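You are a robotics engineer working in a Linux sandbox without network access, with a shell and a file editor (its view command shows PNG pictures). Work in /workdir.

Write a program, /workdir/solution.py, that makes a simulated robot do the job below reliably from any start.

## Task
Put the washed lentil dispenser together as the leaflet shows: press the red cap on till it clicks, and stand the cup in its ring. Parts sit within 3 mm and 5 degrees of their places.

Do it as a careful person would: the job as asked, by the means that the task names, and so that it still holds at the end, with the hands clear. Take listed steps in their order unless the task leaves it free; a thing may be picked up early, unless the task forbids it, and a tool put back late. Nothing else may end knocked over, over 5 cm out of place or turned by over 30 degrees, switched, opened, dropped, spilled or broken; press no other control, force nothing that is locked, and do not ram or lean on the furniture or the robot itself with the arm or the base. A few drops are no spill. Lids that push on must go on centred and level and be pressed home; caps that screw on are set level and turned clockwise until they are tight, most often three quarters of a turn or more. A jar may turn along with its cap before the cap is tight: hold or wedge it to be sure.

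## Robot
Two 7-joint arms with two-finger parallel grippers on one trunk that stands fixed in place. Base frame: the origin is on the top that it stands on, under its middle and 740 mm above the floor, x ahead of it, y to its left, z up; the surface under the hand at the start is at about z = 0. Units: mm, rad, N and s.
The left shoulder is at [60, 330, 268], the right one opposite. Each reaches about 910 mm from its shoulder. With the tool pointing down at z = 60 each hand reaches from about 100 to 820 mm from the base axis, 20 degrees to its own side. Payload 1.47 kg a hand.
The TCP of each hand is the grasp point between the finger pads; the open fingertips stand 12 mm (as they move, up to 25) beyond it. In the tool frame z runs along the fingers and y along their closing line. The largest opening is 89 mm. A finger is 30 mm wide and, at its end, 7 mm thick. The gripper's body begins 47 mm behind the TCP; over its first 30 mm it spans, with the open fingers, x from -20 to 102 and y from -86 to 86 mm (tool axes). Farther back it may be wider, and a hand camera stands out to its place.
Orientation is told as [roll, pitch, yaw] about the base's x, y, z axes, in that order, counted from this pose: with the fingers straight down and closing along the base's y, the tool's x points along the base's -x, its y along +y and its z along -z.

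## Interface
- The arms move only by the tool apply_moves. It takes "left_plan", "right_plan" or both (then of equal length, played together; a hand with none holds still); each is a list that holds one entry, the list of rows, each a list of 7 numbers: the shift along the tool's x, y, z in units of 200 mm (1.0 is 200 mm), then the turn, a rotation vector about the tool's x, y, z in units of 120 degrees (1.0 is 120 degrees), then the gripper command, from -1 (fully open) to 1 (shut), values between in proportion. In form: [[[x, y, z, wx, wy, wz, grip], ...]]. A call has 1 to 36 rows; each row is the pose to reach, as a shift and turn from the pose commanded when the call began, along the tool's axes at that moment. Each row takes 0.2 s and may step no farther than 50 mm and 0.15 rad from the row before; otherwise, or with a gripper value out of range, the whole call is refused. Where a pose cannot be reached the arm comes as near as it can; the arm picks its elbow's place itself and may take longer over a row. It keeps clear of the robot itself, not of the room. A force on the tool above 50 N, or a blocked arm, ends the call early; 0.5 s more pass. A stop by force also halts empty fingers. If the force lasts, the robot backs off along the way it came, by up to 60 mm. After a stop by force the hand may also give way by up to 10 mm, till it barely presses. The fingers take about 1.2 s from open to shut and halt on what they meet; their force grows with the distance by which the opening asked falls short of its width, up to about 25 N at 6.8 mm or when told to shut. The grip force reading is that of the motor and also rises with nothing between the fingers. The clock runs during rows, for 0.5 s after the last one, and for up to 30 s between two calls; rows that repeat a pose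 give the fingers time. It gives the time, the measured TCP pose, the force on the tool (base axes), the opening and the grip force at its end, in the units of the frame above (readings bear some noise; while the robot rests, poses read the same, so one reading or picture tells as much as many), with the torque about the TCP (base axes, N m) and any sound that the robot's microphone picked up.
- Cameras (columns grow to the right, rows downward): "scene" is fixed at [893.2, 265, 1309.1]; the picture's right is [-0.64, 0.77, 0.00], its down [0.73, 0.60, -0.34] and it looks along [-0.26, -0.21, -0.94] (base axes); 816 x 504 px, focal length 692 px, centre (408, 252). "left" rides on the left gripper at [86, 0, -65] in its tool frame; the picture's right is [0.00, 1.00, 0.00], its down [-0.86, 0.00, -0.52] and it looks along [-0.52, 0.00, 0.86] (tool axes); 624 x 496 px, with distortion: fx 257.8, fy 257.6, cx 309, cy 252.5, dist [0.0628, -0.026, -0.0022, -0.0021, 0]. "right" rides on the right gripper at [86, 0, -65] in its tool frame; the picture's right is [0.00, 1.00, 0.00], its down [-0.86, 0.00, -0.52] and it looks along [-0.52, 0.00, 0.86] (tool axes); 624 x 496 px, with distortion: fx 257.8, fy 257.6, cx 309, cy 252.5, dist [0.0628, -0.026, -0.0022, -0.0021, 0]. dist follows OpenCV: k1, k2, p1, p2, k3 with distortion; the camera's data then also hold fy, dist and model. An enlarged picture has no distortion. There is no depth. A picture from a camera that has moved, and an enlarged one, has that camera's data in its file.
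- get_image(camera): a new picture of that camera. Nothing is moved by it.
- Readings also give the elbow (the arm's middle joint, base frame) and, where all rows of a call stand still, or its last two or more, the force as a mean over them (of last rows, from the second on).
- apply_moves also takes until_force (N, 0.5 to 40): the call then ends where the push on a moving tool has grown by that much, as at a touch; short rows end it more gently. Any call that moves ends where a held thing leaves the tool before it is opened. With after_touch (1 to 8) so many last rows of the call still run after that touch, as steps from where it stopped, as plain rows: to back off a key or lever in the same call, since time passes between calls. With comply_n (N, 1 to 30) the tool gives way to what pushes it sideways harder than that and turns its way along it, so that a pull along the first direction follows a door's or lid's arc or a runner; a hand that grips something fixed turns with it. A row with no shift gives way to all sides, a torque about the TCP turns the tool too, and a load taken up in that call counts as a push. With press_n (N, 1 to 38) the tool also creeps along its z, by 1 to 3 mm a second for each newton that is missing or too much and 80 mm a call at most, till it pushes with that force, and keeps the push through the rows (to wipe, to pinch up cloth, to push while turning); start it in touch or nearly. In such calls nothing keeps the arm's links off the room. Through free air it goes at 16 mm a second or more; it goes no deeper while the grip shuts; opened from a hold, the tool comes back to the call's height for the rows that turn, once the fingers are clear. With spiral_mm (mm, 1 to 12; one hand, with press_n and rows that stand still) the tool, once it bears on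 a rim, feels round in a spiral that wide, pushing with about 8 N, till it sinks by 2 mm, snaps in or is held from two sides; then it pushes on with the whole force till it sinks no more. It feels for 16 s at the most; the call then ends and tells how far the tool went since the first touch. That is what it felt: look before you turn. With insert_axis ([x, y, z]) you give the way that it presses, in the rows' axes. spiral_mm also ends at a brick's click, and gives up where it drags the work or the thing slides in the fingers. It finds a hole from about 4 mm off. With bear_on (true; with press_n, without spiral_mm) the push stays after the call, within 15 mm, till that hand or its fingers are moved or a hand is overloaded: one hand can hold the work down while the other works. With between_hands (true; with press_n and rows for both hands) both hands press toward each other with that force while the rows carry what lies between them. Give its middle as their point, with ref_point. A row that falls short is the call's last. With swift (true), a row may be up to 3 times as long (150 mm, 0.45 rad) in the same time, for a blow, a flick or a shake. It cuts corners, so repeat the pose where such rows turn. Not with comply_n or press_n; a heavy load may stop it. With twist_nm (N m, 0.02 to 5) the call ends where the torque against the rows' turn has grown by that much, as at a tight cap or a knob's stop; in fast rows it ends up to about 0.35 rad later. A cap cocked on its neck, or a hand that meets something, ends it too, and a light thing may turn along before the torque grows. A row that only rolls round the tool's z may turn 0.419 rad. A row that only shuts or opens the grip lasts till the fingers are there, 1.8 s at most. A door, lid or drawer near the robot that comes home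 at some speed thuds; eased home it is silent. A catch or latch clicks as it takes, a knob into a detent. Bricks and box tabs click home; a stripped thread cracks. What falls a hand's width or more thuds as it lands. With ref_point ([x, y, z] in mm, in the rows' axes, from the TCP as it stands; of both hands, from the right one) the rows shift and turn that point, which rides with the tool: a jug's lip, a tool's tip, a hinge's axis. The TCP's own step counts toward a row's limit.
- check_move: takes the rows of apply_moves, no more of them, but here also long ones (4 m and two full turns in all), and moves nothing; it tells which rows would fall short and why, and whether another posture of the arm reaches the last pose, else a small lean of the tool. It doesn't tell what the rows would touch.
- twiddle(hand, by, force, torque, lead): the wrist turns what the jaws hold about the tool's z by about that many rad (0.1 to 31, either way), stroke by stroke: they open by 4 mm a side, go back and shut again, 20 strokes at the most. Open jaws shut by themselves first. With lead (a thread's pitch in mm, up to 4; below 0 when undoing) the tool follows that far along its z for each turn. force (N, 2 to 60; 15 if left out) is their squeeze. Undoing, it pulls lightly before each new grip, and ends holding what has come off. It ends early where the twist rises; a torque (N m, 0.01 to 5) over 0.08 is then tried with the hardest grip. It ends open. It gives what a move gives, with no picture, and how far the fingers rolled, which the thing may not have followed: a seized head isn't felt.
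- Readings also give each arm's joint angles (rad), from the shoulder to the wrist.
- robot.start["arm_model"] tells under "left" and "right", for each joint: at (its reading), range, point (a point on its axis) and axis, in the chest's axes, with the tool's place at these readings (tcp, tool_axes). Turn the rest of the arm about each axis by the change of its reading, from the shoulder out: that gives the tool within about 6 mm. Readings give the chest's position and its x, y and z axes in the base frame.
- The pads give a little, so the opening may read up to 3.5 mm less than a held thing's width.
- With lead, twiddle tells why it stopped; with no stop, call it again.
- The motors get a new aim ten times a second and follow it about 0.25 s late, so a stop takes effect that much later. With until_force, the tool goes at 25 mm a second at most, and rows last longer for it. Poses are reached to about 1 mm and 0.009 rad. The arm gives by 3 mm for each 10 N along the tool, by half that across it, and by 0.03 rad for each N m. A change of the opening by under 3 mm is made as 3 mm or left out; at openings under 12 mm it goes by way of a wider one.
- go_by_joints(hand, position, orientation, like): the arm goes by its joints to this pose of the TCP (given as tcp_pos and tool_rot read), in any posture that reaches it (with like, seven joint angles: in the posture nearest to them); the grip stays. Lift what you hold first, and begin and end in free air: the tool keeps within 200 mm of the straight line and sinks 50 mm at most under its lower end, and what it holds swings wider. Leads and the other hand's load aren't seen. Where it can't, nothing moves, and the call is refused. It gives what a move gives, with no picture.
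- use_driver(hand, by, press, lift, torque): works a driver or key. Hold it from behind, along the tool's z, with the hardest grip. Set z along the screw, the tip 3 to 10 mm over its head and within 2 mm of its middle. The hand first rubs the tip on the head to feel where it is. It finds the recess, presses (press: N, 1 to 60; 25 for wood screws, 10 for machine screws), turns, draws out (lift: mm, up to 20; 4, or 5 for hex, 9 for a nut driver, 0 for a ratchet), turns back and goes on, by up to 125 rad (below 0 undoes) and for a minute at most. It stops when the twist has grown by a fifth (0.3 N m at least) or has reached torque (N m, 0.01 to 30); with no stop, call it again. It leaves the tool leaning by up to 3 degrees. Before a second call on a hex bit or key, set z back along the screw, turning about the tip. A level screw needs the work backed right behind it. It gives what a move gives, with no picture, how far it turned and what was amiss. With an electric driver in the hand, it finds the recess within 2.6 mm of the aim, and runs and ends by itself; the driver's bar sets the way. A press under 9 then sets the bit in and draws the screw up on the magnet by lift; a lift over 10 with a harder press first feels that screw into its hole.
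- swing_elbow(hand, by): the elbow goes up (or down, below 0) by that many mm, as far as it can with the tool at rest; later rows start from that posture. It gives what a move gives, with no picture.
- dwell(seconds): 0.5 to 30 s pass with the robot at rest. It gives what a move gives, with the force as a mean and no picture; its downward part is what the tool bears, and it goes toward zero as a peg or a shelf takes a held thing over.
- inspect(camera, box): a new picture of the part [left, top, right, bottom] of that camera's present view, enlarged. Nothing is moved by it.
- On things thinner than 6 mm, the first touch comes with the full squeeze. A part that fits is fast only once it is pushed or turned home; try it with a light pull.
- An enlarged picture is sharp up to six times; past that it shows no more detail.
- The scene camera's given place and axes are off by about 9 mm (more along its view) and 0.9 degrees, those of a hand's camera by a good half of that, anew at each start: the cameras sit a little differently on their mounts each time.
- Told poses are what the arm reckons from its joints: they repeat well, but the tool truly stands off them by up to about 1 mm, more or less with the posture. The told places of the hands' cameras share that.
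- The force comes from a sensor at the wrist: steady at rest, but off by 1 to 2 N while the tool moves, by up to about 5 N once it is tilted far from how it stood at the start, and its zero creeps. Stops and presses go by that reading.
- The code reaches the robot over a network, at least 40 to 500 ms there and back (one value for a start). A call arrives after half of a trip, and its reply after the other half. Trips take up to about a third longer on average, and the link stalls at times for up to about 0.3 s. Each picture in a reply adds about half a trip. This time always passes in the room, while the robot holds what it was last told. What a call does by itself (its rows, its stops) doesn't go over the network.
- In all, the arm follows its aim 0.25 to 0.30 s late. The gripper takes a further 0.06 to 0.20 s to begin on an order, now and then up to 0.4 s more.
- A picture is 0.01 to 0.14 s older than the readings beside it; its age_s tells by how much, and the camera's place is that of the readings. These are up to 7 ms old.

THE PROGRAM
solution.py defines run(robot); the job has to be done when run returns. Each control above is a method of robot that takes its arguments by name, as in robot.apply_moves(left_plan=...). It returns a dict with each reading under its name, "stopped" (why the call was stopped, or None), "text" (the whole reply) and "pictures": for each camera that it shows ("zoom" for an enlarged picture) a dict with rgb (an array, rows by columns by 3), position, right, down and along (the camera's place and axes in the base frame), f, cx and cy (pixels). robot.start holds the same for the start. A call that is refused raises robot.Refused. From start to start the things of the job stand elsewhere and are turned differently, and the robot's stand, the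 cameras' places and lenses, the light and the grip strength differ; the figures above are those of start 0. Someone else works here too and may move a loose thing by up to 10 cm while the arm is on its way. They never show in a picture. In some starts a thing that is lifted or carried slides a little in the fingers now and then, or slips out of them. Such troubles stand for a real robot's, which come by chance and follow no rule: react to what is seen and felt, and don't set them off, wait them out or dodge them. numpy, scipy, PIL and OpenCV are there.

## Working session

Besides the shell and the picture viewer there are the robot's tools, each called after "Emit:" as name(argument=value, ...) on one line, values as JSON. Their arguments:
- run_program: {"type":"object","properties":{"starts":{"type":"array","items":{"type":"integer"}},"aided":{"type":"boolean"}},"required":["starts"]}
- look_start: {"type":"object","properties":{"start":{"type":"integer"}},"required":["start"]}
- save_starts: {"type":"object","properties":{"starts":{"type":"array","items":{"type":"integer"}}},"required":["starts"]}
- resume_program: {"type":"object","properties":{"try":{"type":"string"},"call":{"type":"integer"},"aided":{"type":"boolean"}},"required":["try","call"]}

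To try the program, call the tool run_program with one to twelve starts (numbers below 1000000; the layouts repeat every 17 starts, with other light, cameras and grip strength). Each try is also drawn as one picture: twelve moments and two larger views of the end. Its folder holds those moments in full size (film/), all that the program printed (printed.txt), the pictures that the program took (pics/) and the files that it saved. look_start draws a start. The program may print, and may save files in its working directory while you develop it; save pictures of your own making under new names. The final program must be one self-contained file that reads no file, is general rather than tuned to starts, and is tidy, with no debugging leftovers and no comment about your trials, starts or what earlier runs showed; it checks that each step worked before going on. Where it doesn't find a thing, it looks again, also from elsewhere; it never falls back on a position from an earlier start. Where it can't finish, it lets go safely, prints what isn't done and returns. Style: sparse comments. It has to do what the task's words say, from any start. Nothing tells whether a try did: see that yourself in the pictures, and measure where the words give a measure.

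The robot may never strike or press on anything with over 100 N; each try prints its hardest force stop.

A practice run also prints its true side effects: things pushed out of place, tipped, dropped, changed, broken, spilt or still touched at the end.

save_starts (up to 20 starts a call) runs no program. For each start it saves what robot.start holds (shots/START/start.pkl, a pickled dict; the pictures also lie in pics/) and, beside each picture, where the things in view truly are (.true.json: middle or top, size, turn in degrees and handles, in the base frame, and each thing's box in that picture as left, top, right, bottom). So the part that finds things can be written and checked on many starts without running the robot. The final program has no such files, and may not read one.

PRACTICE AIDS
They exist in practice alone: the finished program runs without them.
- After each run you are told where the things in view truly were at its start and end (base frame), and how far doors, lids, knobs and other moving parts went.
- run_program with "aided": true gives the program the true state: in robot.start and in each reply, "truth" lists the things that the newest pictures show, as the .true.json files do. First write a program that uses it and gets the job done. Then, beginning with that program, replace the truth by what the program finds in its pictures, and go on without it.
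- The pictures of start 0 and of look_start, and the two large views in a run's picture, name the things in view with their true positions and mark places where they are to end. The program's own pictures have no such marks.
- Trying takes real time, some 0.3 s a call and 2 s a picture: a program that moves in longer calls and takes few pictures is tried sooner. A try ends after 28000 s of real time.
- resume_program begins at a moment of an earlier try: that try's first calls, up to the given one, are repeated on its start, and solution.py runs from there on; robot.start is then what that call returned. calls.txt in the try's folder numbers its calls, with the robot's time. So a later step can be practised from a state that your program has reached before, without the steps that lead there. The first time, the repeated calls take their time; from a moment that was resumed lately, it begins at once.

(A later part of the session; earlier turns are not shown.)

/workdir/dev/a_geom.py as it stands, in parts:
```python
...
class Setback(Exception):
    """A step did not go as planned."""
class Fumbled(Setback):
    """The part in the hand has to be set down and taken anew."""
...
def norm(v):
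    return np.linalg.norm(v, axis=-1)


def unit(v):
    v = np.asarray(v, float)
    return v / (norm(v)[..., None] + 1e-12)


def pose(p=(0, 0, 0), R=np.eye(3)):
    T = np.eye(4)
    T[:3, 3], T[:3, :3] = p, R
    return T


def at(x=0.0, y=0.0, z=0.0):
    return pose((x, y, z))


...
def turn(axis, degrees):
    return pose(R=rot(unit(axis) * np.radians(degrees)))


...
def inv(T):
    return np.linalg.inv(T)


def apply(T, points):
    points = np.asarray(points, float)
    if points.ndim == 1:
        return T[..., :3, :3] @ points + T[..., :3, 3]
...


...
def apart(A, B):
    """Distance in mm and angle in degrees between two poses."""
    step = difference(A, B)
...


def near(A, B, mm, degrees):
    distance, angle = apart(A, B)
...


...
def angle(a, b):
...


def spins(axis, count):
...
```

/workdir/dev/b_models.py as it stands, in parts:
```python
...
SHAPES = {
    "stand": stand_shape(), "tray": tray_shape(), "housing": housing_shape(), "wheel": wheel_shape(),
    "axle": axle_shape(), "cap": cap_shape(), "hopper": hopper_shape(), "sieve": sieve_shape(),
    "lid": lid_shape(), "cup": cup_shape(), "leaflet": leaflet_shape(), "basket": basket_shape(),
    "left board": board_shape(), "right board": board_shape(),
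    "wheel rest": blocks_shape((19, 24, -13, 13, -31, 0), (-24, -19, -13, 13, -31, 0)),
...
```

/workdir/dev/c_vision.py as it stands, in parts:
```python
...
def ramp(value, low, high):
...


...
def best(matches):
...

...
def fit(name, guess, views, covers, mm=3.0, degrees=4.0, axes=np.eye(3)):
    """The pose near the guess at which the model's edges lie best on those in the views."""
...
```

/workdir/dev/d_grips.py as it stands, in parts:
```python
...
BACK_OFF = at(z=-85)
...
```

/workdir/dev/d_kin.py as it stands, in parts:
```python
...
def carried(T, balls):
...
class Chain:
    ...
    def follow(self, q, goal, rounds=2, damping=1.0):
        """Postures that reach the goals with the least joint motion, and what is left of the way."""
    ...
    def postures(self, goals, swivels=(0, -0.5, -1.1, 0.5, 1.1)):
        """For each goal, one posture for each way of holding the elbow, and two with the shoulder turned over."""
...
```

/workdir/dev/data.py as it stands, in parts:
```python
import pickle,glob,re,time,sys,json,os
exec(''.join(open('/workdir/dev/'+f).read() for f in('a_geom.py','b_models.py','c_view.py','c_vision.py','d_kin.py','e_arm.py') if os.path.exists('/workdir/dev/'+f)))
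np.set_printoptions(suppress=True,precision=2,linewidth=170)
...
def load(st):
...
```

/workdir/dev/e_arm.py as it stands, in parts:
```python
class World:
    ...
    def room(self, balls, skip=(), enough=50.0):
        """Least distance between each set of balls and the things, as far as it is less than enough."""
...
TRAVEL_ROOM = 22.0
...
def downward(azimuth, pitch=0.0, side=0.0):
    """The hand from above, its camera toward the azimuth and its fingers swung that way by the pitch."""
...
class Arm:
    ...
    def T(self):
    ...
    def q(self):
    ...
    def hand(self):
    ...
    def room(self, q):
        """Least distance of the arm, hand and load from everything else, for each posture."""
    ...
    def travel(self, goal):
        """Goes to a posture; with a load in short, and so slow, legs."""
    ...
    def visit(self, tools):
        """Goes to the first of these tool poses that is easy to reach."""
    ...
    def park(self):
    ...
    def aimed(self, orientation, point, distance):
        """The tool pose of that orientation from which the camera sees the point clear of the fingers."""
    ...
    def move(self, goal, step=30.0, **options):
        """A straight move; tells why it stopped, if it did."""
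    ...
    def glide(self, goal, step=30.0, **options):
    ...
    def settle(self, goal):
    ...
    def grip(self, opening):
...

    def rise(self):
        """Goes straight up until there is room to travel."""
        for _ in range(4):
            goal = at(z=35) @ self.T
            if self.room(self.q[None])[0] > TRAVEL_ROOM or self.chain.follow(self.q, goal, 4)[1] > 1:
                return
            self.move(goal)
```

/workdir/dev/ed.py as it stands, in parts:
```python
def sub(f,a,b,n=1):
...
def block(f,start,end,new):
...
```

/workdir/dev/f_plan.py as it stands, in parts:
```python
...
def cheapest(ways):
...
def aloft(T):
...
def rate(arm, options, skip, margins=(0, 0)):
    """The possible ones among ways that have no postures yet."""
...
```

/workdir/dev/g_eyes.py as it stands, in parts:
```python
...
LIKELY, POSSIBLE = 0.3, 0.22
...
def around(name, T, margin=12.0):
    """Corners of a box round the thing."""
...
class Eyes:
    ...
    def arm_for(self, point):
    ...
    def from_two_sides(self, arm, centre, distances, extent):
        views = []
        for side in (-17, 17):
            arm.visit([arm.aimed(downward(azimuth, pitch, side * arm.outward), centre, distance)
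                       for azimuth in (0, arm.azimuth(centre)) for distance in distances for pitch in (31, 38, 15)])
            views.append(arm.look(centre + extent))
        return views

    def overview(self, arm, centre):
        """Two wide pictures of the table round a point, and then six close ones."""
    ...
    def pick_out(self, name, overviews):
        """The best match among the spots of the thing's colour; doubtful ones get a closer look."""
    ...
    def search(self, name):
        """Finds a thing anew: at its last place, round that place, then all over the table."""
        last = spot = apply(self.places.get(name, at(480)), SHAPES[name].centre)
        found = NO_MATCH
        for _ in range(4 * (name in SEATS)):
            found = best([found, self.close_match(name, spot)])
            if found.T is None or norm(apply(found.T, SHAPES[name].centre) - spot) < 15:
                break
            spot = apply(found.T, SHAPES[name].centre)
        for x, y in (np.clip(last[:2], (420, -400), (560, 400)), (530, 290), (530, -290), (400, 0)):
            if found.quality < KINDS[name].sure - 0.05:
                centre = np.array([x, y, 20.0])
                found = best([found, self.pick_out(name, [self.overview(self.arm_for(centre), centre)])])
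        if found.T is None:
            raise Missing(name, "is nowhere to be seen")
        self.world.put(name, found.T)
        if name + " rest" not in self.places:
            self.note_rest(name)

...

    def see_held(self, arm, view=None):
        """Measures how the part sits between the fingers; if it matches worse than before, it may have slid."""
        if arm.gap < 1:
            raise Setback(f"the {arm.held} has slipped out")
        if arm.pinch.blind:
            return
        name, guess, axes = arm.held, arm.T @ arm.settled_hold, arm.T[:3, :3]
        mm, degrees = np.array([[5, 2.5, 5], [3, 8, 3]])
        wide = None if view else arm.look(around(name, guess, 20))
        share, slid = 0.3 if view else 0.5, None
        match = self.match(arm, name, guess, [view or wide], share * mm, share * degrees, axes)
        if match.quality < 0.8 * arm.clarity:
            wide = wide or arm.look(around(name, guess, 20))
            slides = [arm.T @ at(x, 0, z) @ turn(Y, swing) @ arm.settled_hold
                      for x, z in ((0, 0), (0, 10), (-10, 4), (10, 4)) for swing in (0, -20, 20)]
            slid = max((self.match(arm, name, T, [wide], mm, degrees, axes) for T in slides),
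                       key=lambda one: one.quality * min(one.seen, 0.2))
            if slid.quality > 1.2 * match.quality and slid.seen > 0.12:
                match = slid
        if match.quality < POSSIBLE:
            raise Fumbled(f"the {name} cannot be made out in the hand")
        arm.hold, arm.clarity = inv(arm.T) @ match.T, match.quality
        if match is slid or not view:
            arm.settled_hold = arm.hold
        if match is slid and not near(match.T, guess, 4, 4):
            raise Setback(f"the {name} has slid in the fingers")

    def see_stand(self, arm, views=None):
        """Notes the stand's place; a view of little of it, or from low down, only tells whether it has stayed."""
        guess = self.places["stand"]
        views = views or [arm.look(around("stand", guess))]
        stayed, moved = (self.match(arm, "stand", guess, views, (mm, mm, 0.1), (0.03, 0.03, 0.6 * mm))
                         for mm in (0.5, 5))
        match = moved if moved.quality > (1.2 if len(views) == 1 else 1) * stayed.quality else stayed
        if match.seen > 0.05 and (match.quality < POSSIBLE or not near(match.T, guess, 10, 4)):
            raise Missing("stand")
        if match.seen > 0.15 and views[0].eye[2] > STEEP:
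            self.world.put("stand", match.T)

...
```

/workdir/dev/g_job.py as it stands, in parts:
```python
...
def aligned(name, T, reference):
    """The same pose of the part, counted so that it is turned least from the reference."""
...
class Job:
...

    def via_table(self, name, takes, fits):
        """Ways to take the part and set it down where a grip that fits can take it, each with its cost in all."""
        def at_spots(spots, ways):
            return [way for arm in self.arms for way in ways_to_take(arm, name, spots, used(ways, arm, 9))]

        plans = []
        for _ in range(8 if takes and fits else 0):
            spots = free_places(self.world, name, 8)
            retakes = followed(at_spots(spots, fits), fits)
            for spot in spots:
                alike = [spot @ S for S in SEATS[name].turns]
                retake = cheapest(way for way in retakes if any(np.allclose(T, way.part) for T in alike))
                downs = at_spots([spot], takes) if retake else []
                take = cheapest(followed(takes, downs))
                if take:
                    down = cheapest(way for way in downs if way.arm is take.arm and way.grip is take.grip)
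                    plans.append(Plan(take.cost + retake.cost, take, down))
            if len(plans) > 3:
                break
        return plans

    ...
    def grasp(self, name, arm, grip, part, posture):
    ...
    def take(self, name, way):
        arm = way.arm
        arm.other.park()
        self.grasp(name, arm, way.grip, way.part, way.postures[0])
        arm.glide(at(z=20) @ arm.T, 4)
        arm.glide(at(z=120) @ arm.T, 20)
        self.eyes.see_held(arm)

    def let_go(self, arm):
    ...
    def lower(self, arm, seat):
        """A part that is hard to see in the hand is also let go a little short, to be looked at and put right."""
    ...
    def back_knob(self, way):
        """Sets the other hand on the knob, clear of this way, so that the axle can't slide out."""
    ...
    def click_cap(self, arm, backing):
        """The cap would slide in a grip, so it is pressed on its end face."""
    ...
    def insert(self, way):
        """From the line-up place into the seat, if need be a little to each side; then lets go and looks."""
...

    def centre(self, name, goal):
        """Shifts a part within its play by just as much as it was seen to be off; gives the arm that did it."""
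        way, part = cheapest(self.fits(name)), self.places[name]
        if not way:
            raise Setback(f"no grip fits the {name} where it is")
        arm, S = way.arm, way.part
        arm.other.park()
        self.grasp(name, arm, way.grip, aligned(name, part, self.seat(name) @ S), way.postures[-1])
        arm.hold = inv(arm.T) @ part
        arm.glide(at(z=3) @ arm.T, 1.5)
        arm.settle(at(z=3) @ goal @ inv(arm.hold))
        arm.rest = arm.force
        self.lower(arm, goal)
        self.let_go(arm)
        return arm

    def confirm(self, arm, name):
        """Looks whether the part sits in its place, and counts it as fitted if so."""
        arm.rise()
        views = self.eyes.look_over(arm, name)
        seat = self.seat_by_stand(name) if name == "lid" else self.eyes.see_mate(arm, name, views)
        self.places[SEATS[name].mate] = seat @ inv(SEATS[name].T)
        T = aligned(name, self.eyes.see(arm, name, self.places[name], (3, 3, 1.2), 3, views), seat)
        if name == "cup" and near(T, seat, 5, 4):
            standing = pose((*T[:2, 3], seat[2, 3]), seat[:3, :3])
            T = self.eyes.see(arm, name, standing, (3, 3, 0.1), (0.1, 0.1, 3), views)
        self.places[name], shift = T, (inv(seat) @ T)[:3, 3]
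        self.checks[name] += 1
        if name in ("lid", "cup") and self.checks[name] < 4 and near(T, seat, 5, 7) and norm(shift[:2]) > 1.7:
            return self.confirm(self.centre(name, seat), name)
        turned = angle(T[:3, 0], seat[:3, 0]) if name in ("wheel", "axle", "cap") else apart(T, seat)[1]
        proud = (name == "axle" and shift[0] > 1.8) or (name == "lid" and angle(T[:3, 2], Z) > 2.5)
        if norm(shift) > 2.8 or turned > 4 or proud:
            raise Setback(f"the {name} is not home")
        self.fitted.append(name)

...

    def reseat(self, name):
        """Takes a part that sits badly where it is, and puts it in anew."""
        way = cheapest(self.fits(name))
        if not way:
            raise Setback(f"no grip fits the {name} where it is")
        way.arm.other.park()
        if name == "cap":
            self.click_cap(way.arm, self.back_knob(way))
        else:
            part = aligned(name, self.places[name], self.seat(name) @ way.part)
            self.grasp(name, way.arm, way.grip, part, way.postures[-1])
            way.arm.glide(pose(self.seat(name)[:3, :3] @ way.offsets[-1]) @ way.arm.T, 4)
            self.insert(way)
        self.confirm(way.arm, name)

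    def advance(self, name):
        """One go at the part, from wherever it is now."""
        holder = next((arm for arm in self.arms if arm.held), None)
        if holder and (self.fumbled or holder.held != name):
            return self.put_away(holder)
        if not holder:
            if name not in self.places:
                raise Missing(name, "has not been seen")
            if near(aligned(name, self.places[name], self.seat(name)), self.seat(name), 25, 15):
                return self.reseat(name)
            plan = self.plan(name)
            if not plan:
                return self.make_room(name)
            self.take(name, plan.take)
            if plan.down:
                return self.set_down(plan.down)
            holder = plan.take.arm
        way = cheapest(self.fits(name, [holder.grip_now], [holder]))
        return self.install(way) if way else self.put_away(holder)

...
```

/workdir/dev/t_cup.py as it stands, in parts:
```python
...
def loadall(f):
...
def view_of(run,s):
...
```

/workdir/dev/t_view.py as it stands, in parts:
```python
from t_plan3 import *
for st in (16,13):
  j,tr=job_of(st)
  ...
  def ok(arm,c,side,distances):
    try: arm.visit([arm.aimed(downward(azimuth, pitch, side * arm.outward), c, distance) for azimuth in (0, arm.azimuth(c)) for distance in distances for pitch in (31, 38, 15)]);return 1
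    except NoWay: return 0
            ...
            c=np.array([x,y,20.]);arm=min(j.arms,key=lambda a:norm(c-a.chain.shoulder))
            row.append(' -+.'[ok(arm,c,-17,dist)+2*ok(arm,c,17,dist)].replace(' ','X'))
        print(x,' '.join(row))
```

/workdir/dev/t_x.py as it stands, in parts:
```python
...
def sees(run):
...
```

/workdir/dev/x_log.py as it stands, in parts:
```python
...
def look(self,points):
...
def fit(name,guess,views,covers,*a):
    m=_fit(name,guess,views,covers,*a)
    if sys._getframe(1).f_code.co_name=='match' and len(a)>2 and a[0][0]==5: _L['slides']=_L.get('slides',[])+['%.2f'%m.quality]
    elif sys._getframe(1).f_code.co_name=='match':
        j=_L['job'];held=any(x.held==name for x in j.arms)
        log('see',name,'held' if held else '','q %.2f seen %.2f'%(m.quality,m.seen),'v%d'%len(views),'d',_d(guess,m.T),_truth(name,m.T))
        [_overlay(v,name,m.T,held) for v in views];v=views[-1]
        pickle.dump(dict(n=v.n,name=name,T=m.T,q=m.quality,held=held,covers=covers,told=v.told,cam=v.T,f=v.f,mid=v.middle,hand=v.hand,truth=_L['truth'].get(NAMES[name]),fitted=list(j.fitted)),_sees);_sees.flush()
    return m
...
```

```bash
cd /workdir/dev; cat > t_slide.py <<'E'
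from t_cup import *
mount=pose((86,0,-65),np.array([[0,1,0],[-.857,0,-.515],[-.515,0,.857]]).T)
out=[]
for run in sorted(sum((glob.glob('/workdir/runs/%s_*'%b) for b in ('037','038','039','040','041','042','043','044','045','046','047','048','050','051')),[])):
    try: ss=loadall(run+'/sees.pkl')
    except OSError: continue
    prev=None
    for i,s in enumerate(ss):
        if not s['held']:
            if prev and s['name']==prev['name']: prev=None
            continue
        if not s['truth']: continue
        if prev and prev['name']==s['name'] and prev['n']!=s['n']:
            A,B=prev['told']@inv(mount),s['told']@inv(mount)
            d=apply(inv(B),np.array(s['truth']['centre']))-apply(inv(A),np.array(prev['truth']['centre']))
            if norm(d)>2.5:
                G=B@inv(A)@prev['T']
                print(run[-12:],s['n'],s['name'],d.round(1),'down',(B[2,:3]*-1).round(1),'tilt exp %.0f true %d'%(angle(G[:3,2],Z),s['truth']['tilt']))
        prev=s
E
python t_slide.py
```

```text
/037_start25 568 lid [-2.5 -0.5 -1.7] down [-0.  0.  1.] tilt exp 1 true 1
/037_start26 117 tray [-0.1 -1.  -9.6] down [-0.  0.  1.] tilt exp 0 true 10
/037_start26 182 tray [ 0.   0.1 -2.8] down [-0.2  0.   1. ] tilt exp 1 true 1
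/037_start26 249 tray [-1.4  6.9  2.8] down [ 0.3 -0.   1. ] tilt exp 0 true 27
/037_start28 161 tray [10.8 -0.7  1.9] down [0. 0. 1.] tilt exp 0 true 0
/037_start28 296 wheel [ 0.9 -0.4  7.2] down [-0. -0.  1.] tilt exp 0 true 90
/037_start29 114 tray [ 0.1 -0.1 -8.4] down [-0. -0.  1.] tilt exp 0 true 9
/037_start29 120 tray [ 0.7  0.8 -4.3] down [-0.4  0.   0.9] tilt exp 18 true 7
/037_start29 134 tray [ 0.6  0.5 -2.4] down [-0.3 -0.   1. ] tilt exp 0 true 1
/037_start29 146 tray [ 1.7  0.6 -4.1] down [-0.3  0.   0.9] tilt exp 0 true 4
/037_start32 123 tray [-0.8 -0.2 -3.4] down [ 0.2 -0.   1. ] tilt exp 0 true 5
/037_start32 148 tray [-0.9 -0.1 -3.3] down [ 0.2 -0.   1. ] tilt exp 0 true 7
/037_start33 191 wheel [ 2.1 -0.8  4.9] down [-0.  0.  1.] tilt exp 0 true 91
/037_start33 364 hopper [ 0.4 -0.6  3.4] down [ 0. -0.  1.] tilt exp 0 true 0
/037_start33 462 lid [ 3.4  0.  -1. ] down [0. 0. 1.] tilt exp 0 true 0
/037_start41 281 axle [1.7 2.2 0.1] down [0.2 0.2 1. ] tilt exp 0 true 90
/038_start34 125 tray [-0.5 -2.2  3.6] down [ 0.1 -0.   1. ] tilt exp 5 true 9
/038_start34 186 housing [ 1.4 -0.3  5.4] down [0. 0. 1.] tilt exp 0 true 0
/038_start34 328 cap [-0.5 -0.3  2.6] down [0. 0. 1.] tilt exp 0 true 90
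/038_start34 430 hopper [-0.   0.2  4.6] down [ 0. -0.  1.] tilt exp 0 true 0
/038_start34 487 sieve [-2.1  1.2  0.6] down [0. 0. 1.] tilt exp 0 true 1
/038_start38 125 tray [-1.   0.4 -2.4] down [ 0.1 -0.   1. ] tilt exp 5 true 3
/038_start39 540 lid [1.6 2.2 0.1] down [0. 0. 1.] tilt exp 0 true 1
/039_start45 196 wheel [-0.2 -0.7  3.8] down [0. 0. 1.] tilt exp 0 true 91
/039_start45 310 cap [-0.3 -2.4  2.4] down [ 0.  -0.3  1. ] tilt exp 15 true 90
/039_start45 380 hopper [-1.7  0.3  9.5] down [0. 0. 1.] tilt exp 0 true 2
/039_start48 553 cap [-1.1 -0.6  2.9] down [0. 0. 1.] tilt exp 0 true 91
/039_start48 987 cup [2.4 0.3 3. ] down [ 0.4 -0.   0.9] tilt exp 1 true 3
/039_start56 560 lid [-4.4 -0.3 -3.2] down [-0.  0.  1.] tilt exp 1 true 1
/040_start51 128 tray [2.  0.6 2.6] down [0.1 0.  1. ] tilt exp 5 true 9
/040_start53 371 wheel [4.  1.2 0.8] down [0. 0. 1.] tilt exp 0 true 90
/040_start53 489 cap [1.  2.3 0.6] down [ 0. -0.  1.] tilt exp 0 true 92
/040_start53 693 lid [ 4.3  0.4 -0. ] down [0. 0. 1.] tilt exp 0 true 0
/040_start53 748 cup [ 2.9  0.7 -0.5] down [ 0.3 -0.   1. ] tilt exp 0 true 0
/040_start54 208 wheel [ 0.  -0.5  3.6] down [0. 0. 1.] tilt exp 0 true 90
/040_start54 509 lid [-2.8 -0.2 -1. ] down [0.2 0.  1. ] tilt exp 1 true 4
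/040_start57 384 cap [-2.  -1.7 -0.7] down [-0.  0.  1.] tilt exp 2 true 90
/040_start61 400 hopper [ 0.3 -0.2  3. ] down [0. 0. 1.] tilt exp 0 true 0
/044_start63 505 hopper [-0.1  0.3  4.3] down [0. 0. 1.] tilt exp 0 true 0
/044_start63 552 sieve [-0.5  0.3  3.1] down [-0.  0.  1.] tilt exp 1 true 3
/044_start66 573 cup [-0.5  2.7 -0.2] down [0. 0. 1.] tilt exp 1 true 1
/044_start68 157 housing [-2.5  3.5  1. ] down [ 0. -0.  1.] tilt exp 0 true 0
/044_start68 199 wheel [-2.3 -1.4  0.3] down [ 0. -0.  1.] tilt exp 0 true 90
/044_start68 307 cap [-1.9  3.4  1. ] down [ 0. -0.  1.] tilt exp 0 true 90
/044_start68 655 cup [ 3.4 -1.9 -2.2] down [0.4 0.  0.9] tilt exp 0 true 0
/044_start74 262 axle [ 3.7  0.6 -0. ] down [ 0. -0.  1.] tilt exp 0 true 90
/044_start74 331 cap [4.1 0.6 0.1] down [-0.  -0.3  1. ] tilt exp 15 true 90
/044_start74 409 hopper [0.4 0.2 4.1] down [ 0. -0.  1.] tilt exp 0 true 1
048_start104 218 wheel [-1.6  0.1  3.8] down [-0.  0.  1.] tilt exp 0 true 89
048_start104 536 hopper [-0.3  0.3  5. ] down [ 0. -0.  1.] tilt exp 0 true 1
/048_start72 161 tray [ 1.5 -0.2  3.4] down [0.1 0.  1. ] tilt exp 5 true 10
/048_start79 266 wheel [-2.3  1.9  4.9] down [0. 0. 1.] tilt exp 1 true 89
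/048_start79 331 axle [-1.3  1.3  2.1] down [0.2 0.2 1. ] tilt exp 0 true 93
/048_start79 410 cap [ 3.  -1.7 -0.6] down [-0.  -0.3  1. ] tilt exp 15 true 90
/048_start79 497 hopper [0.2 0.3 3.9] down [0. 0. 1.] tilt exp 1 true 1
/048_start80 332 cap [-2.5  0.1 -0.4] down [ 0. -0.  1.] tilt exp 0 true 90
/048_start87 164 tray [5.6 1.2 7.8] down [0.1 0.  1. ] tilt exp 5 true 13
/048_start87 271 housing [-2.3 -1.3  5.2] down [0. 0. 1.] tilt exp 0 true 1
/048_start87 320 wheel [ 0.6 -0.2  4.8] down [0. 0. 1.] tilt exp 0 true 90
/048_start87 544 hopper [0.7 0.7 5. ] down [ 0. -0.  1.] tilt exp 0 true 0
/048_start87 609 sieve [-0.6 -0.4  4.8] down [-0.  0.  1.] tilt exp 1 true 2
/048_start87 779 cup [-1.2  0.9  2.4] down [-0.3  0.   1. ] tilt exp 0 true 4
/048_start87 819 cup [ 2.4  1.1 -1. ] down [ 0.4 -0.   0.9] tilt exp 0 true 0
/048_start91 504 axle [ 2.9  2.  -0.5] down [ 0. -0.  1.] tilt exp 0 true 90
/048_start91 869 cup [ 1.5 -3.1  0.2] down [0. 0. 1.] tilt exp 1 true 0
050_start102 520 sieve [-1.1 -0.4  3.2] down [-0.  0.  1.] tilt exp 0 true 2
050_start102 647 cup [-0.5 -1.1  3.1] down [ 0.4 -0.   0.9] tilt exp 0 true 3
050_start112 216 tray [-0.8  3.5  0.1] down [0.1 0.  1. ] tilt exp 5 true 5
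050_start112 223 tray [ 0.2 -0.2  2.8] down [0.1 0.  1. ] tilt exp 5 true 7
050_start112 279 housing [ 2.4 -2.8 -0.1] down [ 0. -0.  1.] tilt exp 0 true 0
050_start112 454 cap [ 1.7 -2.  -0.4] down [0.  0.3 1. ] tilt exp 15 true 90
050_start112 752 cup [-0.3  3.6  0.2] down [0. 0. 1.] tilt exp 0 true 0
050_start113 275 axle [-0.1  0.5  5.9] down [0.2 0.3 1. ] tilt exp 0 true 97
050_start116 206 wheel [2.7 0.7 5. ] down [ 0. -0.  1.] tilt exp 0 true 88
050_start116 545 sieve [-0.5 -1.5  4.5] down [-0.  0.  1.] tilt exp 1 true 3
050_start116 704 cup [ 1.9 -1.5  2.2] down [0.5 0.  0.9] tilt exp 0 true 4
051_start120 176 housing [2.  1.7 0.2] down [ 0. -0.  1.] tilt exp 0 true 1
051_start120 269 axle [-0.8  2.2 -0.8] down [0.2 0.2 1. ] tilt exp 0 true 90
051_start121 116 tray [0.8 1.1 3.5] down [ 0.1 -0.   1. ] tilt exp 5 true 9
051_start121 566 sieve [-0.6 -0.6  4. ] down [-0. -0.  1.] tilt exp 1 true 3
051_start121 719 cup [2.4 0.2 3.1] down [0.5 0.  0.9] tilt exp 0 true 4
051_start122 262 axle [ 3.3 -1.6  0.2] down [-0.2 -0.3  0.9] tilt exp 0 true 90
051_start122 345 cap [ 2.8 -1.3 -0.9] down [-0.  -0.5  0.9] tilt exp 30 true 90
051_start125 270 axle [-2.  -2.   0.7] down [0.4 0.  0.9] tilt exp 14 true 104
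051_start125 369 cap [ 1.5 -2.9  0.7] down [-0. -0.  1.] tilt exp 0 true 91
051_start125 735 cup [-1.5  3.4 -0.1] down [ 0. -0.  1.] tilt exp 0 true 0
051_start125 775 cup [ 1.6 -0.4  2.2] down [0.4 0.  0.9] tilt exp 0 true 2
051_start126 117 tray [0.6 0.3 2.9] down [0. 0. 1.] tilt exp 2 true 5
051_start126 355 axle [-0.2  0.5  3.9] down [0.2 0.3 1. ] tilt exp 0 true 95
051_start126 743 cup [4.2 1.3 3.9] down [0.4 0.  0.9] tilt exp 0 true 7
051_start127 745 cup [-2.2 -1.2 -0.1] down [0.4 0.  0.9] tilt exp 1 true 0
```

```bash
cd /workdir/dev; cat > t_slide2.py <<'E'
from t_cup import *
import multiprocessing as mp
mount=pose((86,0,-65),np.array([[0,1,0],[-.857,0,-.515],[-.515,0,.857]]).T)
mm,dg=np.array([[5,2.5,5],[3,8,3]])
def do(run):
    out=[];rng=np.random.default_rng(int(run.split('start')[1]))
    try: ss=loadall(run+'/sees.pkl')
    except OSError: return out
    for i,s in enumerate(ss[:-1]):
        n=s['name']
        if not s['held'] or not s['truth'] or ss[i+1]['n']==s['n'] or s['q']<.3: continue
        if n not in('cup','tray') and rng.random()>.35: continue
        c=np.array(s['truth']['centre'])-(0,0,.6)
        if norm(apply(s['T'],SHAPES[n].centre)-c)>2.5: continue
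        v=view_of(run,s)
        if v is None: continue
        tool=s['told']@inv(mount);hold=inv(tool)@s['T']
        sw=rng.normal(0,8 if n=='tray' else 2.5)
        guess=at(z=rng.uniform(2,8))@tool@turn(Y,sw)@hold;h=inv(tool)@guess
        def F(T,k=1):
            m=fit(n,T,[v],s['covers'],k*mm,k*dg,tool[:3,:3]);p=apply(m.T,SHAPES[n].centre)
            return (m.quality,m.seen,norm(p-apply(guess,SHAPES[n].centre)),apart(guess,m.T)[1],norm(p-c),apart(s['T'],m.T)[1])
        out.append(dict(run=run,n=s['n'],name=n,q=s['q'],first=F(guess,.5),
          old=[F(tool@at(x,0,z)@turn(Y,w)@h) for x,z in ((0,0),(0,10),(-10,4),(10,4)) for w in(0,-20,20)],
          new=[F(at(z=-z)@tool@turn(Y,w)@h,.6) for z in (0,5,10) for w in(0,-9,9)]))
    return out
if __name__=='__main__':
    runs=sorted(sum((glob.glob('/workdir/runs/%s_*'%b) for b in ('044','048','050','051')),[]))
    with mp.Pool(2) as p: R=sum(p.map(do,runs,1),[])
    pickle.dump(R,open('/tmp/slides.pkl','wb'));print(collections.Counter(r['name'] for r in R))
E
export OMP_NUM_THREADS=1 OPENBLAS_NUM_THREADS=1; time python t_slide2.py
```

```text
Counter({'cup': 96, 'tray': 66, 'cap': 37, 'sieve': 31, 'axle': 27, 'housing': 26, 'hopper': 26, 'wheel': 23, 'lid': 20})
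real	2m58.395s
user	5m45.498s
sys	0m1.510s
```

```bash
cd /workdir/dev; cat > t_slide3.py <<'E'
import pickle,numpy as np,collections
R=pickle.load(open('/tmp/slides.pkl','rb'))
def pick(r,key,score,gain=1.2):
    f=r['first']
    if f[0]>=.8*r['q']: return f
    s=max(r[key],key=score)
    return s if s[0]>gain*f[0] and s[1]>.12 else f
rules={
 'now':lambda r:pick(r,'old',lambda m:m[0]*min(m[1],.2)),
 'old+prior':lambda r:pick(r,'old',lambda m:m[0]*min(m[1],.2)*np.exp(-(m[2]/25)**2)),
 'new':lambda r:pick(r,'new',lambda m:m[0]*min(m[1],.2)),
 'new+prior':lambda r:pick(r,'new',lambda m:m[0]*min(m[1],.2)*np.exp(-(m[2]/25)**2)),
 'new+seen':lambda r:pick(r,'new',lambda m:m[0]*m[1]**.5),
 'new+seen+p':lambda r:pick(r,'new',lambda m:m[0]*m[1]**.5*np.exp(-(m[2]/30)**2)),
 'new+seen+p1.1':lambda r:pick(r,'new',lambda m:m[0]*m[1]**.5*np.exp(-(m[2]/30)**2),1.1),
 'new+seen+p1':lambda r:pick(r,'new',lambda m:m[0]*m[1]**.5*np.exp(-(m[2]/30)**2),1),
 'old+seen+p':lambda r:pick(r,'old',lambda m:m[0]*m[1]**.5*np.exp(-(m[2]/30)**2)),
 'first':lambda r:r['first'],
}
for n in ('cup','tray','cap','sieve','axle','housing','hopper','wheel','lid'):
    for k,f in rules.items():
        e=np.array([f(r)[4:] for r in R if r['name']==n]);print('%-8s%-14s'%(n,k),np.percentile(e[:,0],[50,80,95,100]).round(1),np.percentile(e[:,1],[50,95,100]).round(1))
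E
python t_slide3.py
```

```text
cup     now            [1.6 2.4 3.9 8. ] [0.3 3.8 4.9]
cup     old+prior      [1.6 2.4 3.9 8. ] [0.3 3.8 4.9]
cup     new            [1.6 2.4 3.9 8. ] [0.3 4.  4.8]
cup     new+prior      [1.6 2.4 3.9 8. ] [0.3 4.  4.8]
cup     new+seen       [1.6 2.4 3.9 8. ] [0.3 4.  4.8]
cup     new+seen+p     [1.6 2.4 3.9 8. ] [0.3 4.  4.8]
cup     new+seen+p1.1  [1.6 2.4 3.9 8. ] [0.3 4.  4.8]
cup     new+seen+p1    [1.6 2.4 3.9 8. ] [0.3 4.  4.8]
cup     old+seen+p     [1.6 2.4 3.9 8. ] [0.3 3.8 4.9]
cup     first          [ 1.8  5.   8.7 10.5] [0.3 4.7 7.6]
tray    now            [ 2.1  3.   6.7 26.7] [ 0.3  4.1 34.9]
tray    old+prior      [2.1 3.  5.4 7.4] [0.3 4.1 6.9]
tray    new            [2.  2.7 5.1 7.4] [0.3 4.  6.9]
tray    new+prior      [2.1 2.7 5.1 7.4] [0.3 4.  6.9]
tray    new+seen       [2.  2.7 5.1 7.4] [0.3 4.  6.9]
tray    new+seen+p     [2.1 2.7 5.1 7.4] [0.3 4.  6.9]
tray    new+seen+p1.1  [2.1 2.7 5.1 7.4] [0.3 4.  6.9]
tray    new+seen+p1    [2.1 2.7 5.1 7.4] [0.3 4.  6.9]
tray    old+seen+p     [ 2.1  3.   6.  26.7] [ 0.3  4.6 34.9]
tray    first          [ 3.2  8.5 16.5 19.1] [ 3.2 15.9 25.4]
cap     now            [1.7 2.2 2.8 3.2] [ 0.5  4.1 19.1]
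cap     old+prior      [1.7 2.2 2.8 3.2] [ 0.5  4.1 19.1]
cap     new            [1.7 2.2 2.8 3.2] [0.5 4.1 9.9]
cap     new+prior      [1.7 2.2 2.8 3.2] [0.5 4.1 9.9]
cap     new+seen       [1.7 2.2 2.8 3.2] [0.5 4.1 9.9]
cap     new+seen+p     [1.7 2.2 2.8 3.2] [0.5 4.1 9.9]
cap     new+seen+p1.1  [1.7 2.2 2.8 3.2] [0.5 4.1 9.9]
cap     new+seen+p1    [1.7 2.2 2.8 3.2] [0.5 4.1 9.9]
cap     old+seen+p     [1.7 2.2 2.8 3.2] [ 0.6  4.1 19.1]
cap     first          [ 1.9  2.3  6.6 10.5] [0.6 3.7 4.9]
sieve   now            [1.  1.6 5.7 8.9] [0.2 1.  2.2]
sieve   old+prior      [1.  1.6 3.5 8.3] [0.2 1.8 6.3]
sieve   new            [0.9 1.5 2.5 8.3] [0.2 1.  2.2]
sieve   new+prior      [0.9 1.5 2.5 8.3] [0.1 1.  2.2]
sieve   new+seen       [1.  1.5 2.5 8.3] [0.1 1.  2.2]
sieve   new+seen+p     [1.  1.5 2.5 8.3] [0.1 1.  2.2]
sieve   new+seen+p1.1  [1.  1.5 2.5 8.3] [0.1 1.  2.2]
sieve   new+seen+p1    [1.  1.5 2.5 8.3] [0.1 1.  2.2]
sieve   old+seen+p     [1.  1.6 5.7 8.9] [0.2 1.  2.2]
sieve   first          [2.1 3.3 8.5 9.4] [0.6 5.3 6.3]
axle    now            [1.5 2.  2.2 2.4] [0.2 0.7 0.7]
axle    old+prior      [1.5 2.  2.2 2.4] [0.2 0.7 0.7]
axle    new            [1.5 2.  2.2 2.4] [0.1 0.5 0.7]
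axle    new+prior      [1.5 2.  2.2 2.4] [0.1 0.5 0.7]
axle    new+seen       [1.5 2.  2.2 2.4] [0.1 0.5 0.7]
axle    new+seen+p     [1.5 2.  2.2 2.4] [0.1 0.5 0.7]
axle    new+seen+p1.1  [1.5 2.  2.2 2.4] [0.1 0.5 0.7]
axle    new+seen+p1    [1.5 2.  2.2 2.4] [0.1 0.5 0.7]
axle    old+seen+p     [1.5 2.  2.2 2.4] [0.2 0.7 0.7]
axle    first          [1.7 2.2 4.9 7.6] [0.2 4.  4.6]
housing now            [1.5 2.  2.1 2.4] [0.1 0.1 0.2]
housing old+prior      [1.5 2.  2.1 2.4] [0.1 0.1 0.2]
housing new            [1.5 2.  2.2 2.4] [0.1 0.1 0.2]
housing new+prior      [1.5 2.  2.2 2.4] [0.1 0.1 0.2]
housing new+seen       [1.5 2.  2.2 2.4] [0.1 0.1 0.2]
housing new+seen+p     [1.5 2.  2.2 2.4] [0.1 0.1 0.2]
housing new+seen+p1.1  [1.5 2.  2.2 2.4] [0.1 0.1 0.2]
housing new+seen+p1    [1.5 2.  2.2 2.4] [0.1 0.1 0.2]
housing old+seen+p     [1.5 2.  2.1 2.4] [0.1 0.1 0.2]
housing first          [1.5 2.  2.2 2.4] [0.1 1.7 2.2]
hopper  now            [1.2 1.6 2.9 2.9] [0.  1.3 1.6]
hopper  old+prior      [1.2 1.6 2.9 2.9] [0.  1.3 1.6]
hopper  new            [1.2 1.6 2.9 2.9] [0.  1.3 1.6]
hopper  new+prior      [1.2 1.6 2.9 2.9] [0.  1.3 1.6]
hopper  new+seen       [1.2 1.6 2.9 2.9] [0.  1.3 1.6]
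hopper  new+seen+p     [1.2 1.6 2.9 2.9] [0.  1.3 1.6]
hopper  new+seen+p1.1  [1.2 1.6 2.9 2.9] [0.  1.3 1.6]
hopper  new+seen+p1    [1.2 1.6 2.9 2.9] [0.  1.3 1.6]
hopper  old+seen+p     [1.2 1.6 2.9 2.9] [0.  1.3 1.6]
hopper  first          [1.5 2.9 7.3 9.3] [0.1 1.8 3.9]
wheel   now            [1.4 1.6 2.  2.4] [0.1 0.3 0.4]
wheel   old+prior      [1.4 1.6 2.  2.4] [0.1 0.3 0.4]
wheel   new            [1.4 1.6 2.  2.4] [0.1 0.3 0.4]
wheel   new+prior      [1.4 1.6 2.  2.4] [0.1 0.3 0.4]
wheel   new+seen       [1.4 1.6 2.  2.4] [0.1 0.3 0.4]
wheel   new+seen+p     [1.4 1.6 2.  2.4] [0.1 0.3 0.4]
wheel   new+seen+p1.1  [1.4 1.6 2.  2.4] [0.1 0.3 0.4]
wheel   new+seen+p1    [1.4 1.6 2.  2.4] [0.1 0.3 0.4]
wheel   old+seen+p     [1.4 1.6 2.  2.4] [0.1 0.3 0.4]
wheel   first          [1.4 1.6 2.  2.4] [0.1 0.3 0.4]
lid     now            [1.2 1.9 2.3 2.5] [0.1 0.3 0.8]
lid     old+prior      [1.2 1.9 2.3 2.5] [0.1 0.3 0.8]
lid     new            [1.3 1.9 2.3 2.5] [0.1 0.2 0.8]
lid     new+prior      [1.3 1.9 2.3 2.5] [0.1 0.2 0.8]
lid     new+seen       [1.2 1.9 2.3 2.5] [0.1 0.2 0.8]
lid     new+seen+p     [1.2 1.9 2.3 2.5] [0.1 0.2 0.8]
lid     new+seen+p1.1  [1.2 1.9 2.3 2.5] [0.1 0.2 0.8]
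lid     new+seen+p1    [1.2 1.9 2.3 2.5] [0.1 0.2 0.8]
lid     old+seen+p     [1.2 1.9 2.3 2.5] [0.1 0.3 0.8]
lid     first          [1.6 4.3 8.7 9.7] [0.1 5.8 5.9]
```

```bash
cd /workdir/dev; cat > _e.py <<'E'
from ed import *
block('g_eyes.py','    def see_held(','    def see_stand(','''    def see_held(self, arm, view=None):
        """Measures how the part sits between the fingers; if it matches worse than before, it may have slid."""
        def credit(match):
            shift = apply(match.T - guess, SHAPES[name].centre)
            return match.quality * np.sqrt(match.seen) * np.exp(-(norm(shift) / 30) ** 2)

        if arm.gap < 1:
            raise Setback(f"the {arm.held} has slipped out")
        if arm.pinch.blind:
            return
        name, guess, axes = arm.held, arm.T @ arm.settled_hold, arm.T[:3, :3]
        mm, degrees = np.array([[5, 2.5, 5], [3, 8, 3]])
        wide = None if view else arm.look(around(name, guess, 20))
        share, slid = 0.3 if view else 0.5, None
        match = self.match(arm, name, guess, [view or wide], share * mm, share * degrees, axes)
        if match.quality < 0.8 * arm.clarity:
            wide = wide or arm.look(around(name, guess, 20))
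            slides = [at(z=-drop) @ arm.T @ turn(Y, swing) @ arm.settled_hold
                      for drop in (0, 5, 10) for swing in (0, -9, 9, -18, 18)]
            slid = max((self.match(arm, name, T, [wide], 0.6 * mm, 0.6 * degrees, axes) for T in slides), key=credit)
            if slid.quality > 1.2 * match.quality and slid.seen > 0.12:
                match = slid
        if match.quality < POSSIBLE:
            raise Fumbled(f"the {name} cannot be made out in the hand")
        arm.hold, arm.clarity = inv(arm.T) @ match.T, match.quality
        if match is slid or not view:
            arm.settled_hold = arm.hold
        if match is slid and not near(match.T, guess, 4, 4):
            raise Setback(f"the {name} has slid in the fingers")

''')
sub('g_eyes.py','''        for side in (-17, 17):
            arm.visit([arm.aimed(downward(azimuth, pitch, side * arm.outward), centre, distance)
''','''        for sides in ((-17, 0, 17), (17, 34, 0)):
            arm.visit([arm.aimed(downward(azimuth, pitch, side * arm.outward), centre, distance) for side in sides
''')
sub('g_eyes.py','''                centre = np.array([x, y, 20.0])
                found = best([found, self.pick_out(name, [self.overview(self.arm_for(centre), centre)])])
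''','''                centre = np.array([x, y, 20.0])
                with suppress(NoWay):
                    found = best([found, self.pick_out(name, [self.overview(self.arm_for(centre), centre)])])
''')
block('e_arm.py','    def rise(',None,'''    def scraping(self, aside, skip):
        """How much the hand and its load would scrape on a way that goes a little up, aside, and then up."""
        stops = np.array([0 * Z, aside[2] * Z, aside, aside + 140 * Z])
        shifts = np.concatenate([np.linspace(a, b, 1 + int(norm(b - a) / 4))[1:] for a, b in zip(stops, stops[1:])])
        balls = carried(self.T, self.hand()) + np.insert(shifts, 3, 0, axis=1)[:, None]
        return ramp(self.world.room(balls, skip, 2), 2, -2).sum()

    def get_from_under(self):
        """Draws the hand and its load aside if the dispenser is in their way up."""
        start, straight = self.T, self.scraping(0 * Z, set(SHAPES) - {"stand", *self.world.fitted})
        if straight < 1:
            return
        asides = [apply(T, (run, 0, up)) for T in spins(Z, 16) for run in (30, 60, 95) for up in (4, 12)]
        misses = self.chain.follow(np.tile(self.q, (len(asides), 1)), [pose(a) for a in asides] @ start, 4)[1]
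        costs = misses + [self.scraping(aside, ["unseen"]) + norm(aside) / 200 for aside in asides]
        if costs.min() < 0.5 * straight:
            aside = asides[costs.argmin()]
            for stop in (aside[2] * Z, aside):
                self.glide(pose(stop) @ start, 4, until_force=5)

    def rise(self):
        """Goes up until there is room to travel."""
        for _ in range(4):
            if self.room(self.q[None])[0] > TRAVEL_ROOM:
                return
            self.get_from_under()
            if self.chain.follow(self.q, at(z=35) @ self.T, 4)[1] < 1:
                self.move(at(z=35) @ self.T)
''')
sub('g_job.py','''        arm.glide(at(z=20) @ arm.T, 4)
''','''        arm.get_from_under()
        arm.glide(at(z=20) @ arm.T, 4)
''')
sub('g_job.py','''    def via_table(''','''    def refits(self, name):
        """Ways to fit the part that begin by taking it where it sits, close to its seat."""
        ways = []
        for arm in self.arms:
            fits = self.fits(name, arms=[arm])
            tools = [aligned(name, self.places[name], self.seat(name) @ way.part) @ way.grip.T for way in fits]
            options = [way._replace(tools=[aloft(G @ BACK_OFF), G @ BACK_OFF, G]) for way, G in zip(fits, tools)]
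            ways += rate(arm, options, [name])
        return ways

    def via_table(''')
block('g_job.py','    def centre(','    def confirm(','''    def regrasp(self, name, way):
        way.arm.other.park()
        part = aligned(name, self.places[name], self.seat(name) @ way.part)
        self.grasp(name, way.arm, way.grip, part, way.postures[0])

    def centre(self, name, goal):
        """Shifts a part within its play by just as much as it was seen to be off; gives the arm that did it."""
        way, part = cheapest(self.refits(name)), self.places[name]
        if not way:
            raise Setback(f"no grip takes the {name} where it is")
        arm = way.arm
        self.regrasp(name, way)
        arm.hold = inv(arm.T) @ part
        arm.glide(at(z=3) @ arm.T, 1.5)
        arm.settle(at(z=3) @ goal @ inv(arm.hold))
        arm.rest = arm.force
        self.lower(arm, goal)
        self.let_go(arm)
        return arm

''')
block('g_job.py','    def reseat(','    def advance(','''    def reseat(self, name, way):
        """Takes a part that sits badly where it is, and puts it in anew."""
        arm, seat = way.arm, self.seat(name)
        if name == "cap":
            self.click_cap(arm, self.back_knob(way))
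        else:
            self.regrasp(name, way)
            out = seat[:3, :3] @ way.offsets[-1]
            done = np.clip((arm.T @ arm.hold - seat)[:3, 3] @ unit(out), 0, 0.6 * norm(out))
            arm.glide(pose(out - done * unit(out)) @ arm.T, 4)
            self.insert(way)
        self.confirm(arm, name)

''')
sub('g_job.py','''                return self.reseat(name)
''','''                way = cheapest(self.refits(name) if name != "cap" else self.fits(name))
                if way:
                    return self.reseat(name, way)
''')
sub('x_log.py',"a[0][0]==5:","a[0][0]==3:")
E
python _e.py; python build.py x_log; sed -i 's/side \* arm.outward), c, distance) for azimuth/side * arm.outward), c, distance) for side in side for azimuth/; s/ok(arm,c,-17,dist)+2\*ok(arm,c,17,dist)/ok(arm,c,(-17,0,17),dist)+2*ok(arm,c,(17,34,0),dist)/; s/for st in (16,13)/for st in (16,)/' t_view.py; python t_132.py; python t_view.py; grep -n "^def apply" -A5 a_geom.py
```

```text
[4.3 0.4 0.9 0.4 0.2 0.2] [np.float64(0.65), np.float64(0.63), np.float64(0.68), np.float64(0.74)]
16 (290, 350, 410) [464.  12.]
300 . . . . . . . . . . . . . . . . . . . . .
360 . . . . . . . . . . . . . . . . . . . . .
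420 . . . . . . . . . . . . . . . . . . . . .
480 . . . . . . . . . . . . . . . . . . . . .
540 . . . . . . . . . . . . . . . . . . . . .
600 . . . . . . . . . . . . . . . . . . . . .
660 . . . . . . . . . . . . . . . . . . . . .
720 . . . . . . . . . . . . . . . . . . . . .
16 (520, 450) [464.  12.]
300 . . . . . . . . . . . . . . . . . . . . .
360 . . . . . . . . . . . . . . . . . . . . .
420 . . . . . . . . . . . . . . . . . . . . .
480 . . . . . . . . . . . . . . . . . . . . .
540 . . . . . . . . . . . . . . . . . . . . .
600 . . . . . . . . . . . . . . . . . . . . .
660 . . . . . . . . . . . . . . . . . . . . .
720 . . . . . . . . . . . . . . . . . . . . .
80:def apply(T, points):
81-    points = np.asarray(points, float)
82-    if points.ndim == 1:
83-        return T[..., :3, :3] @ points + T[..., :3, 3]
84-    return points @ np.swapaxes(T[..., :3, :3], -1, -2) + T[..., None, :3, 3]
85-Traceback (most recent call last):
  File "/workdir/dev/t_132.py", line 25, in <module>
    m=best_match('cup',np.array([505,205,35.]),vs[:3],{});print(m.quality,m.T[:3,3]);m=fit('cup',m.T,vs,{},4,4);print(m.quality,m.T[:3,3])
  File "/workdir/solution.py", line 2198, in best_match
    pickle.dump(dict(n=[v.n for v in views],name=name,spot=spot,upset=upset,T=m.T,q=m.quality,covers=covers,cams=[(v.T,v.f,v.middle,v.hand) for v in views],truth=_L['truth'].get(NAMES[name])),_matches);_matches.flush()
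                        ^^^
AttributeError: 'View' object has no attribute 'n'
```

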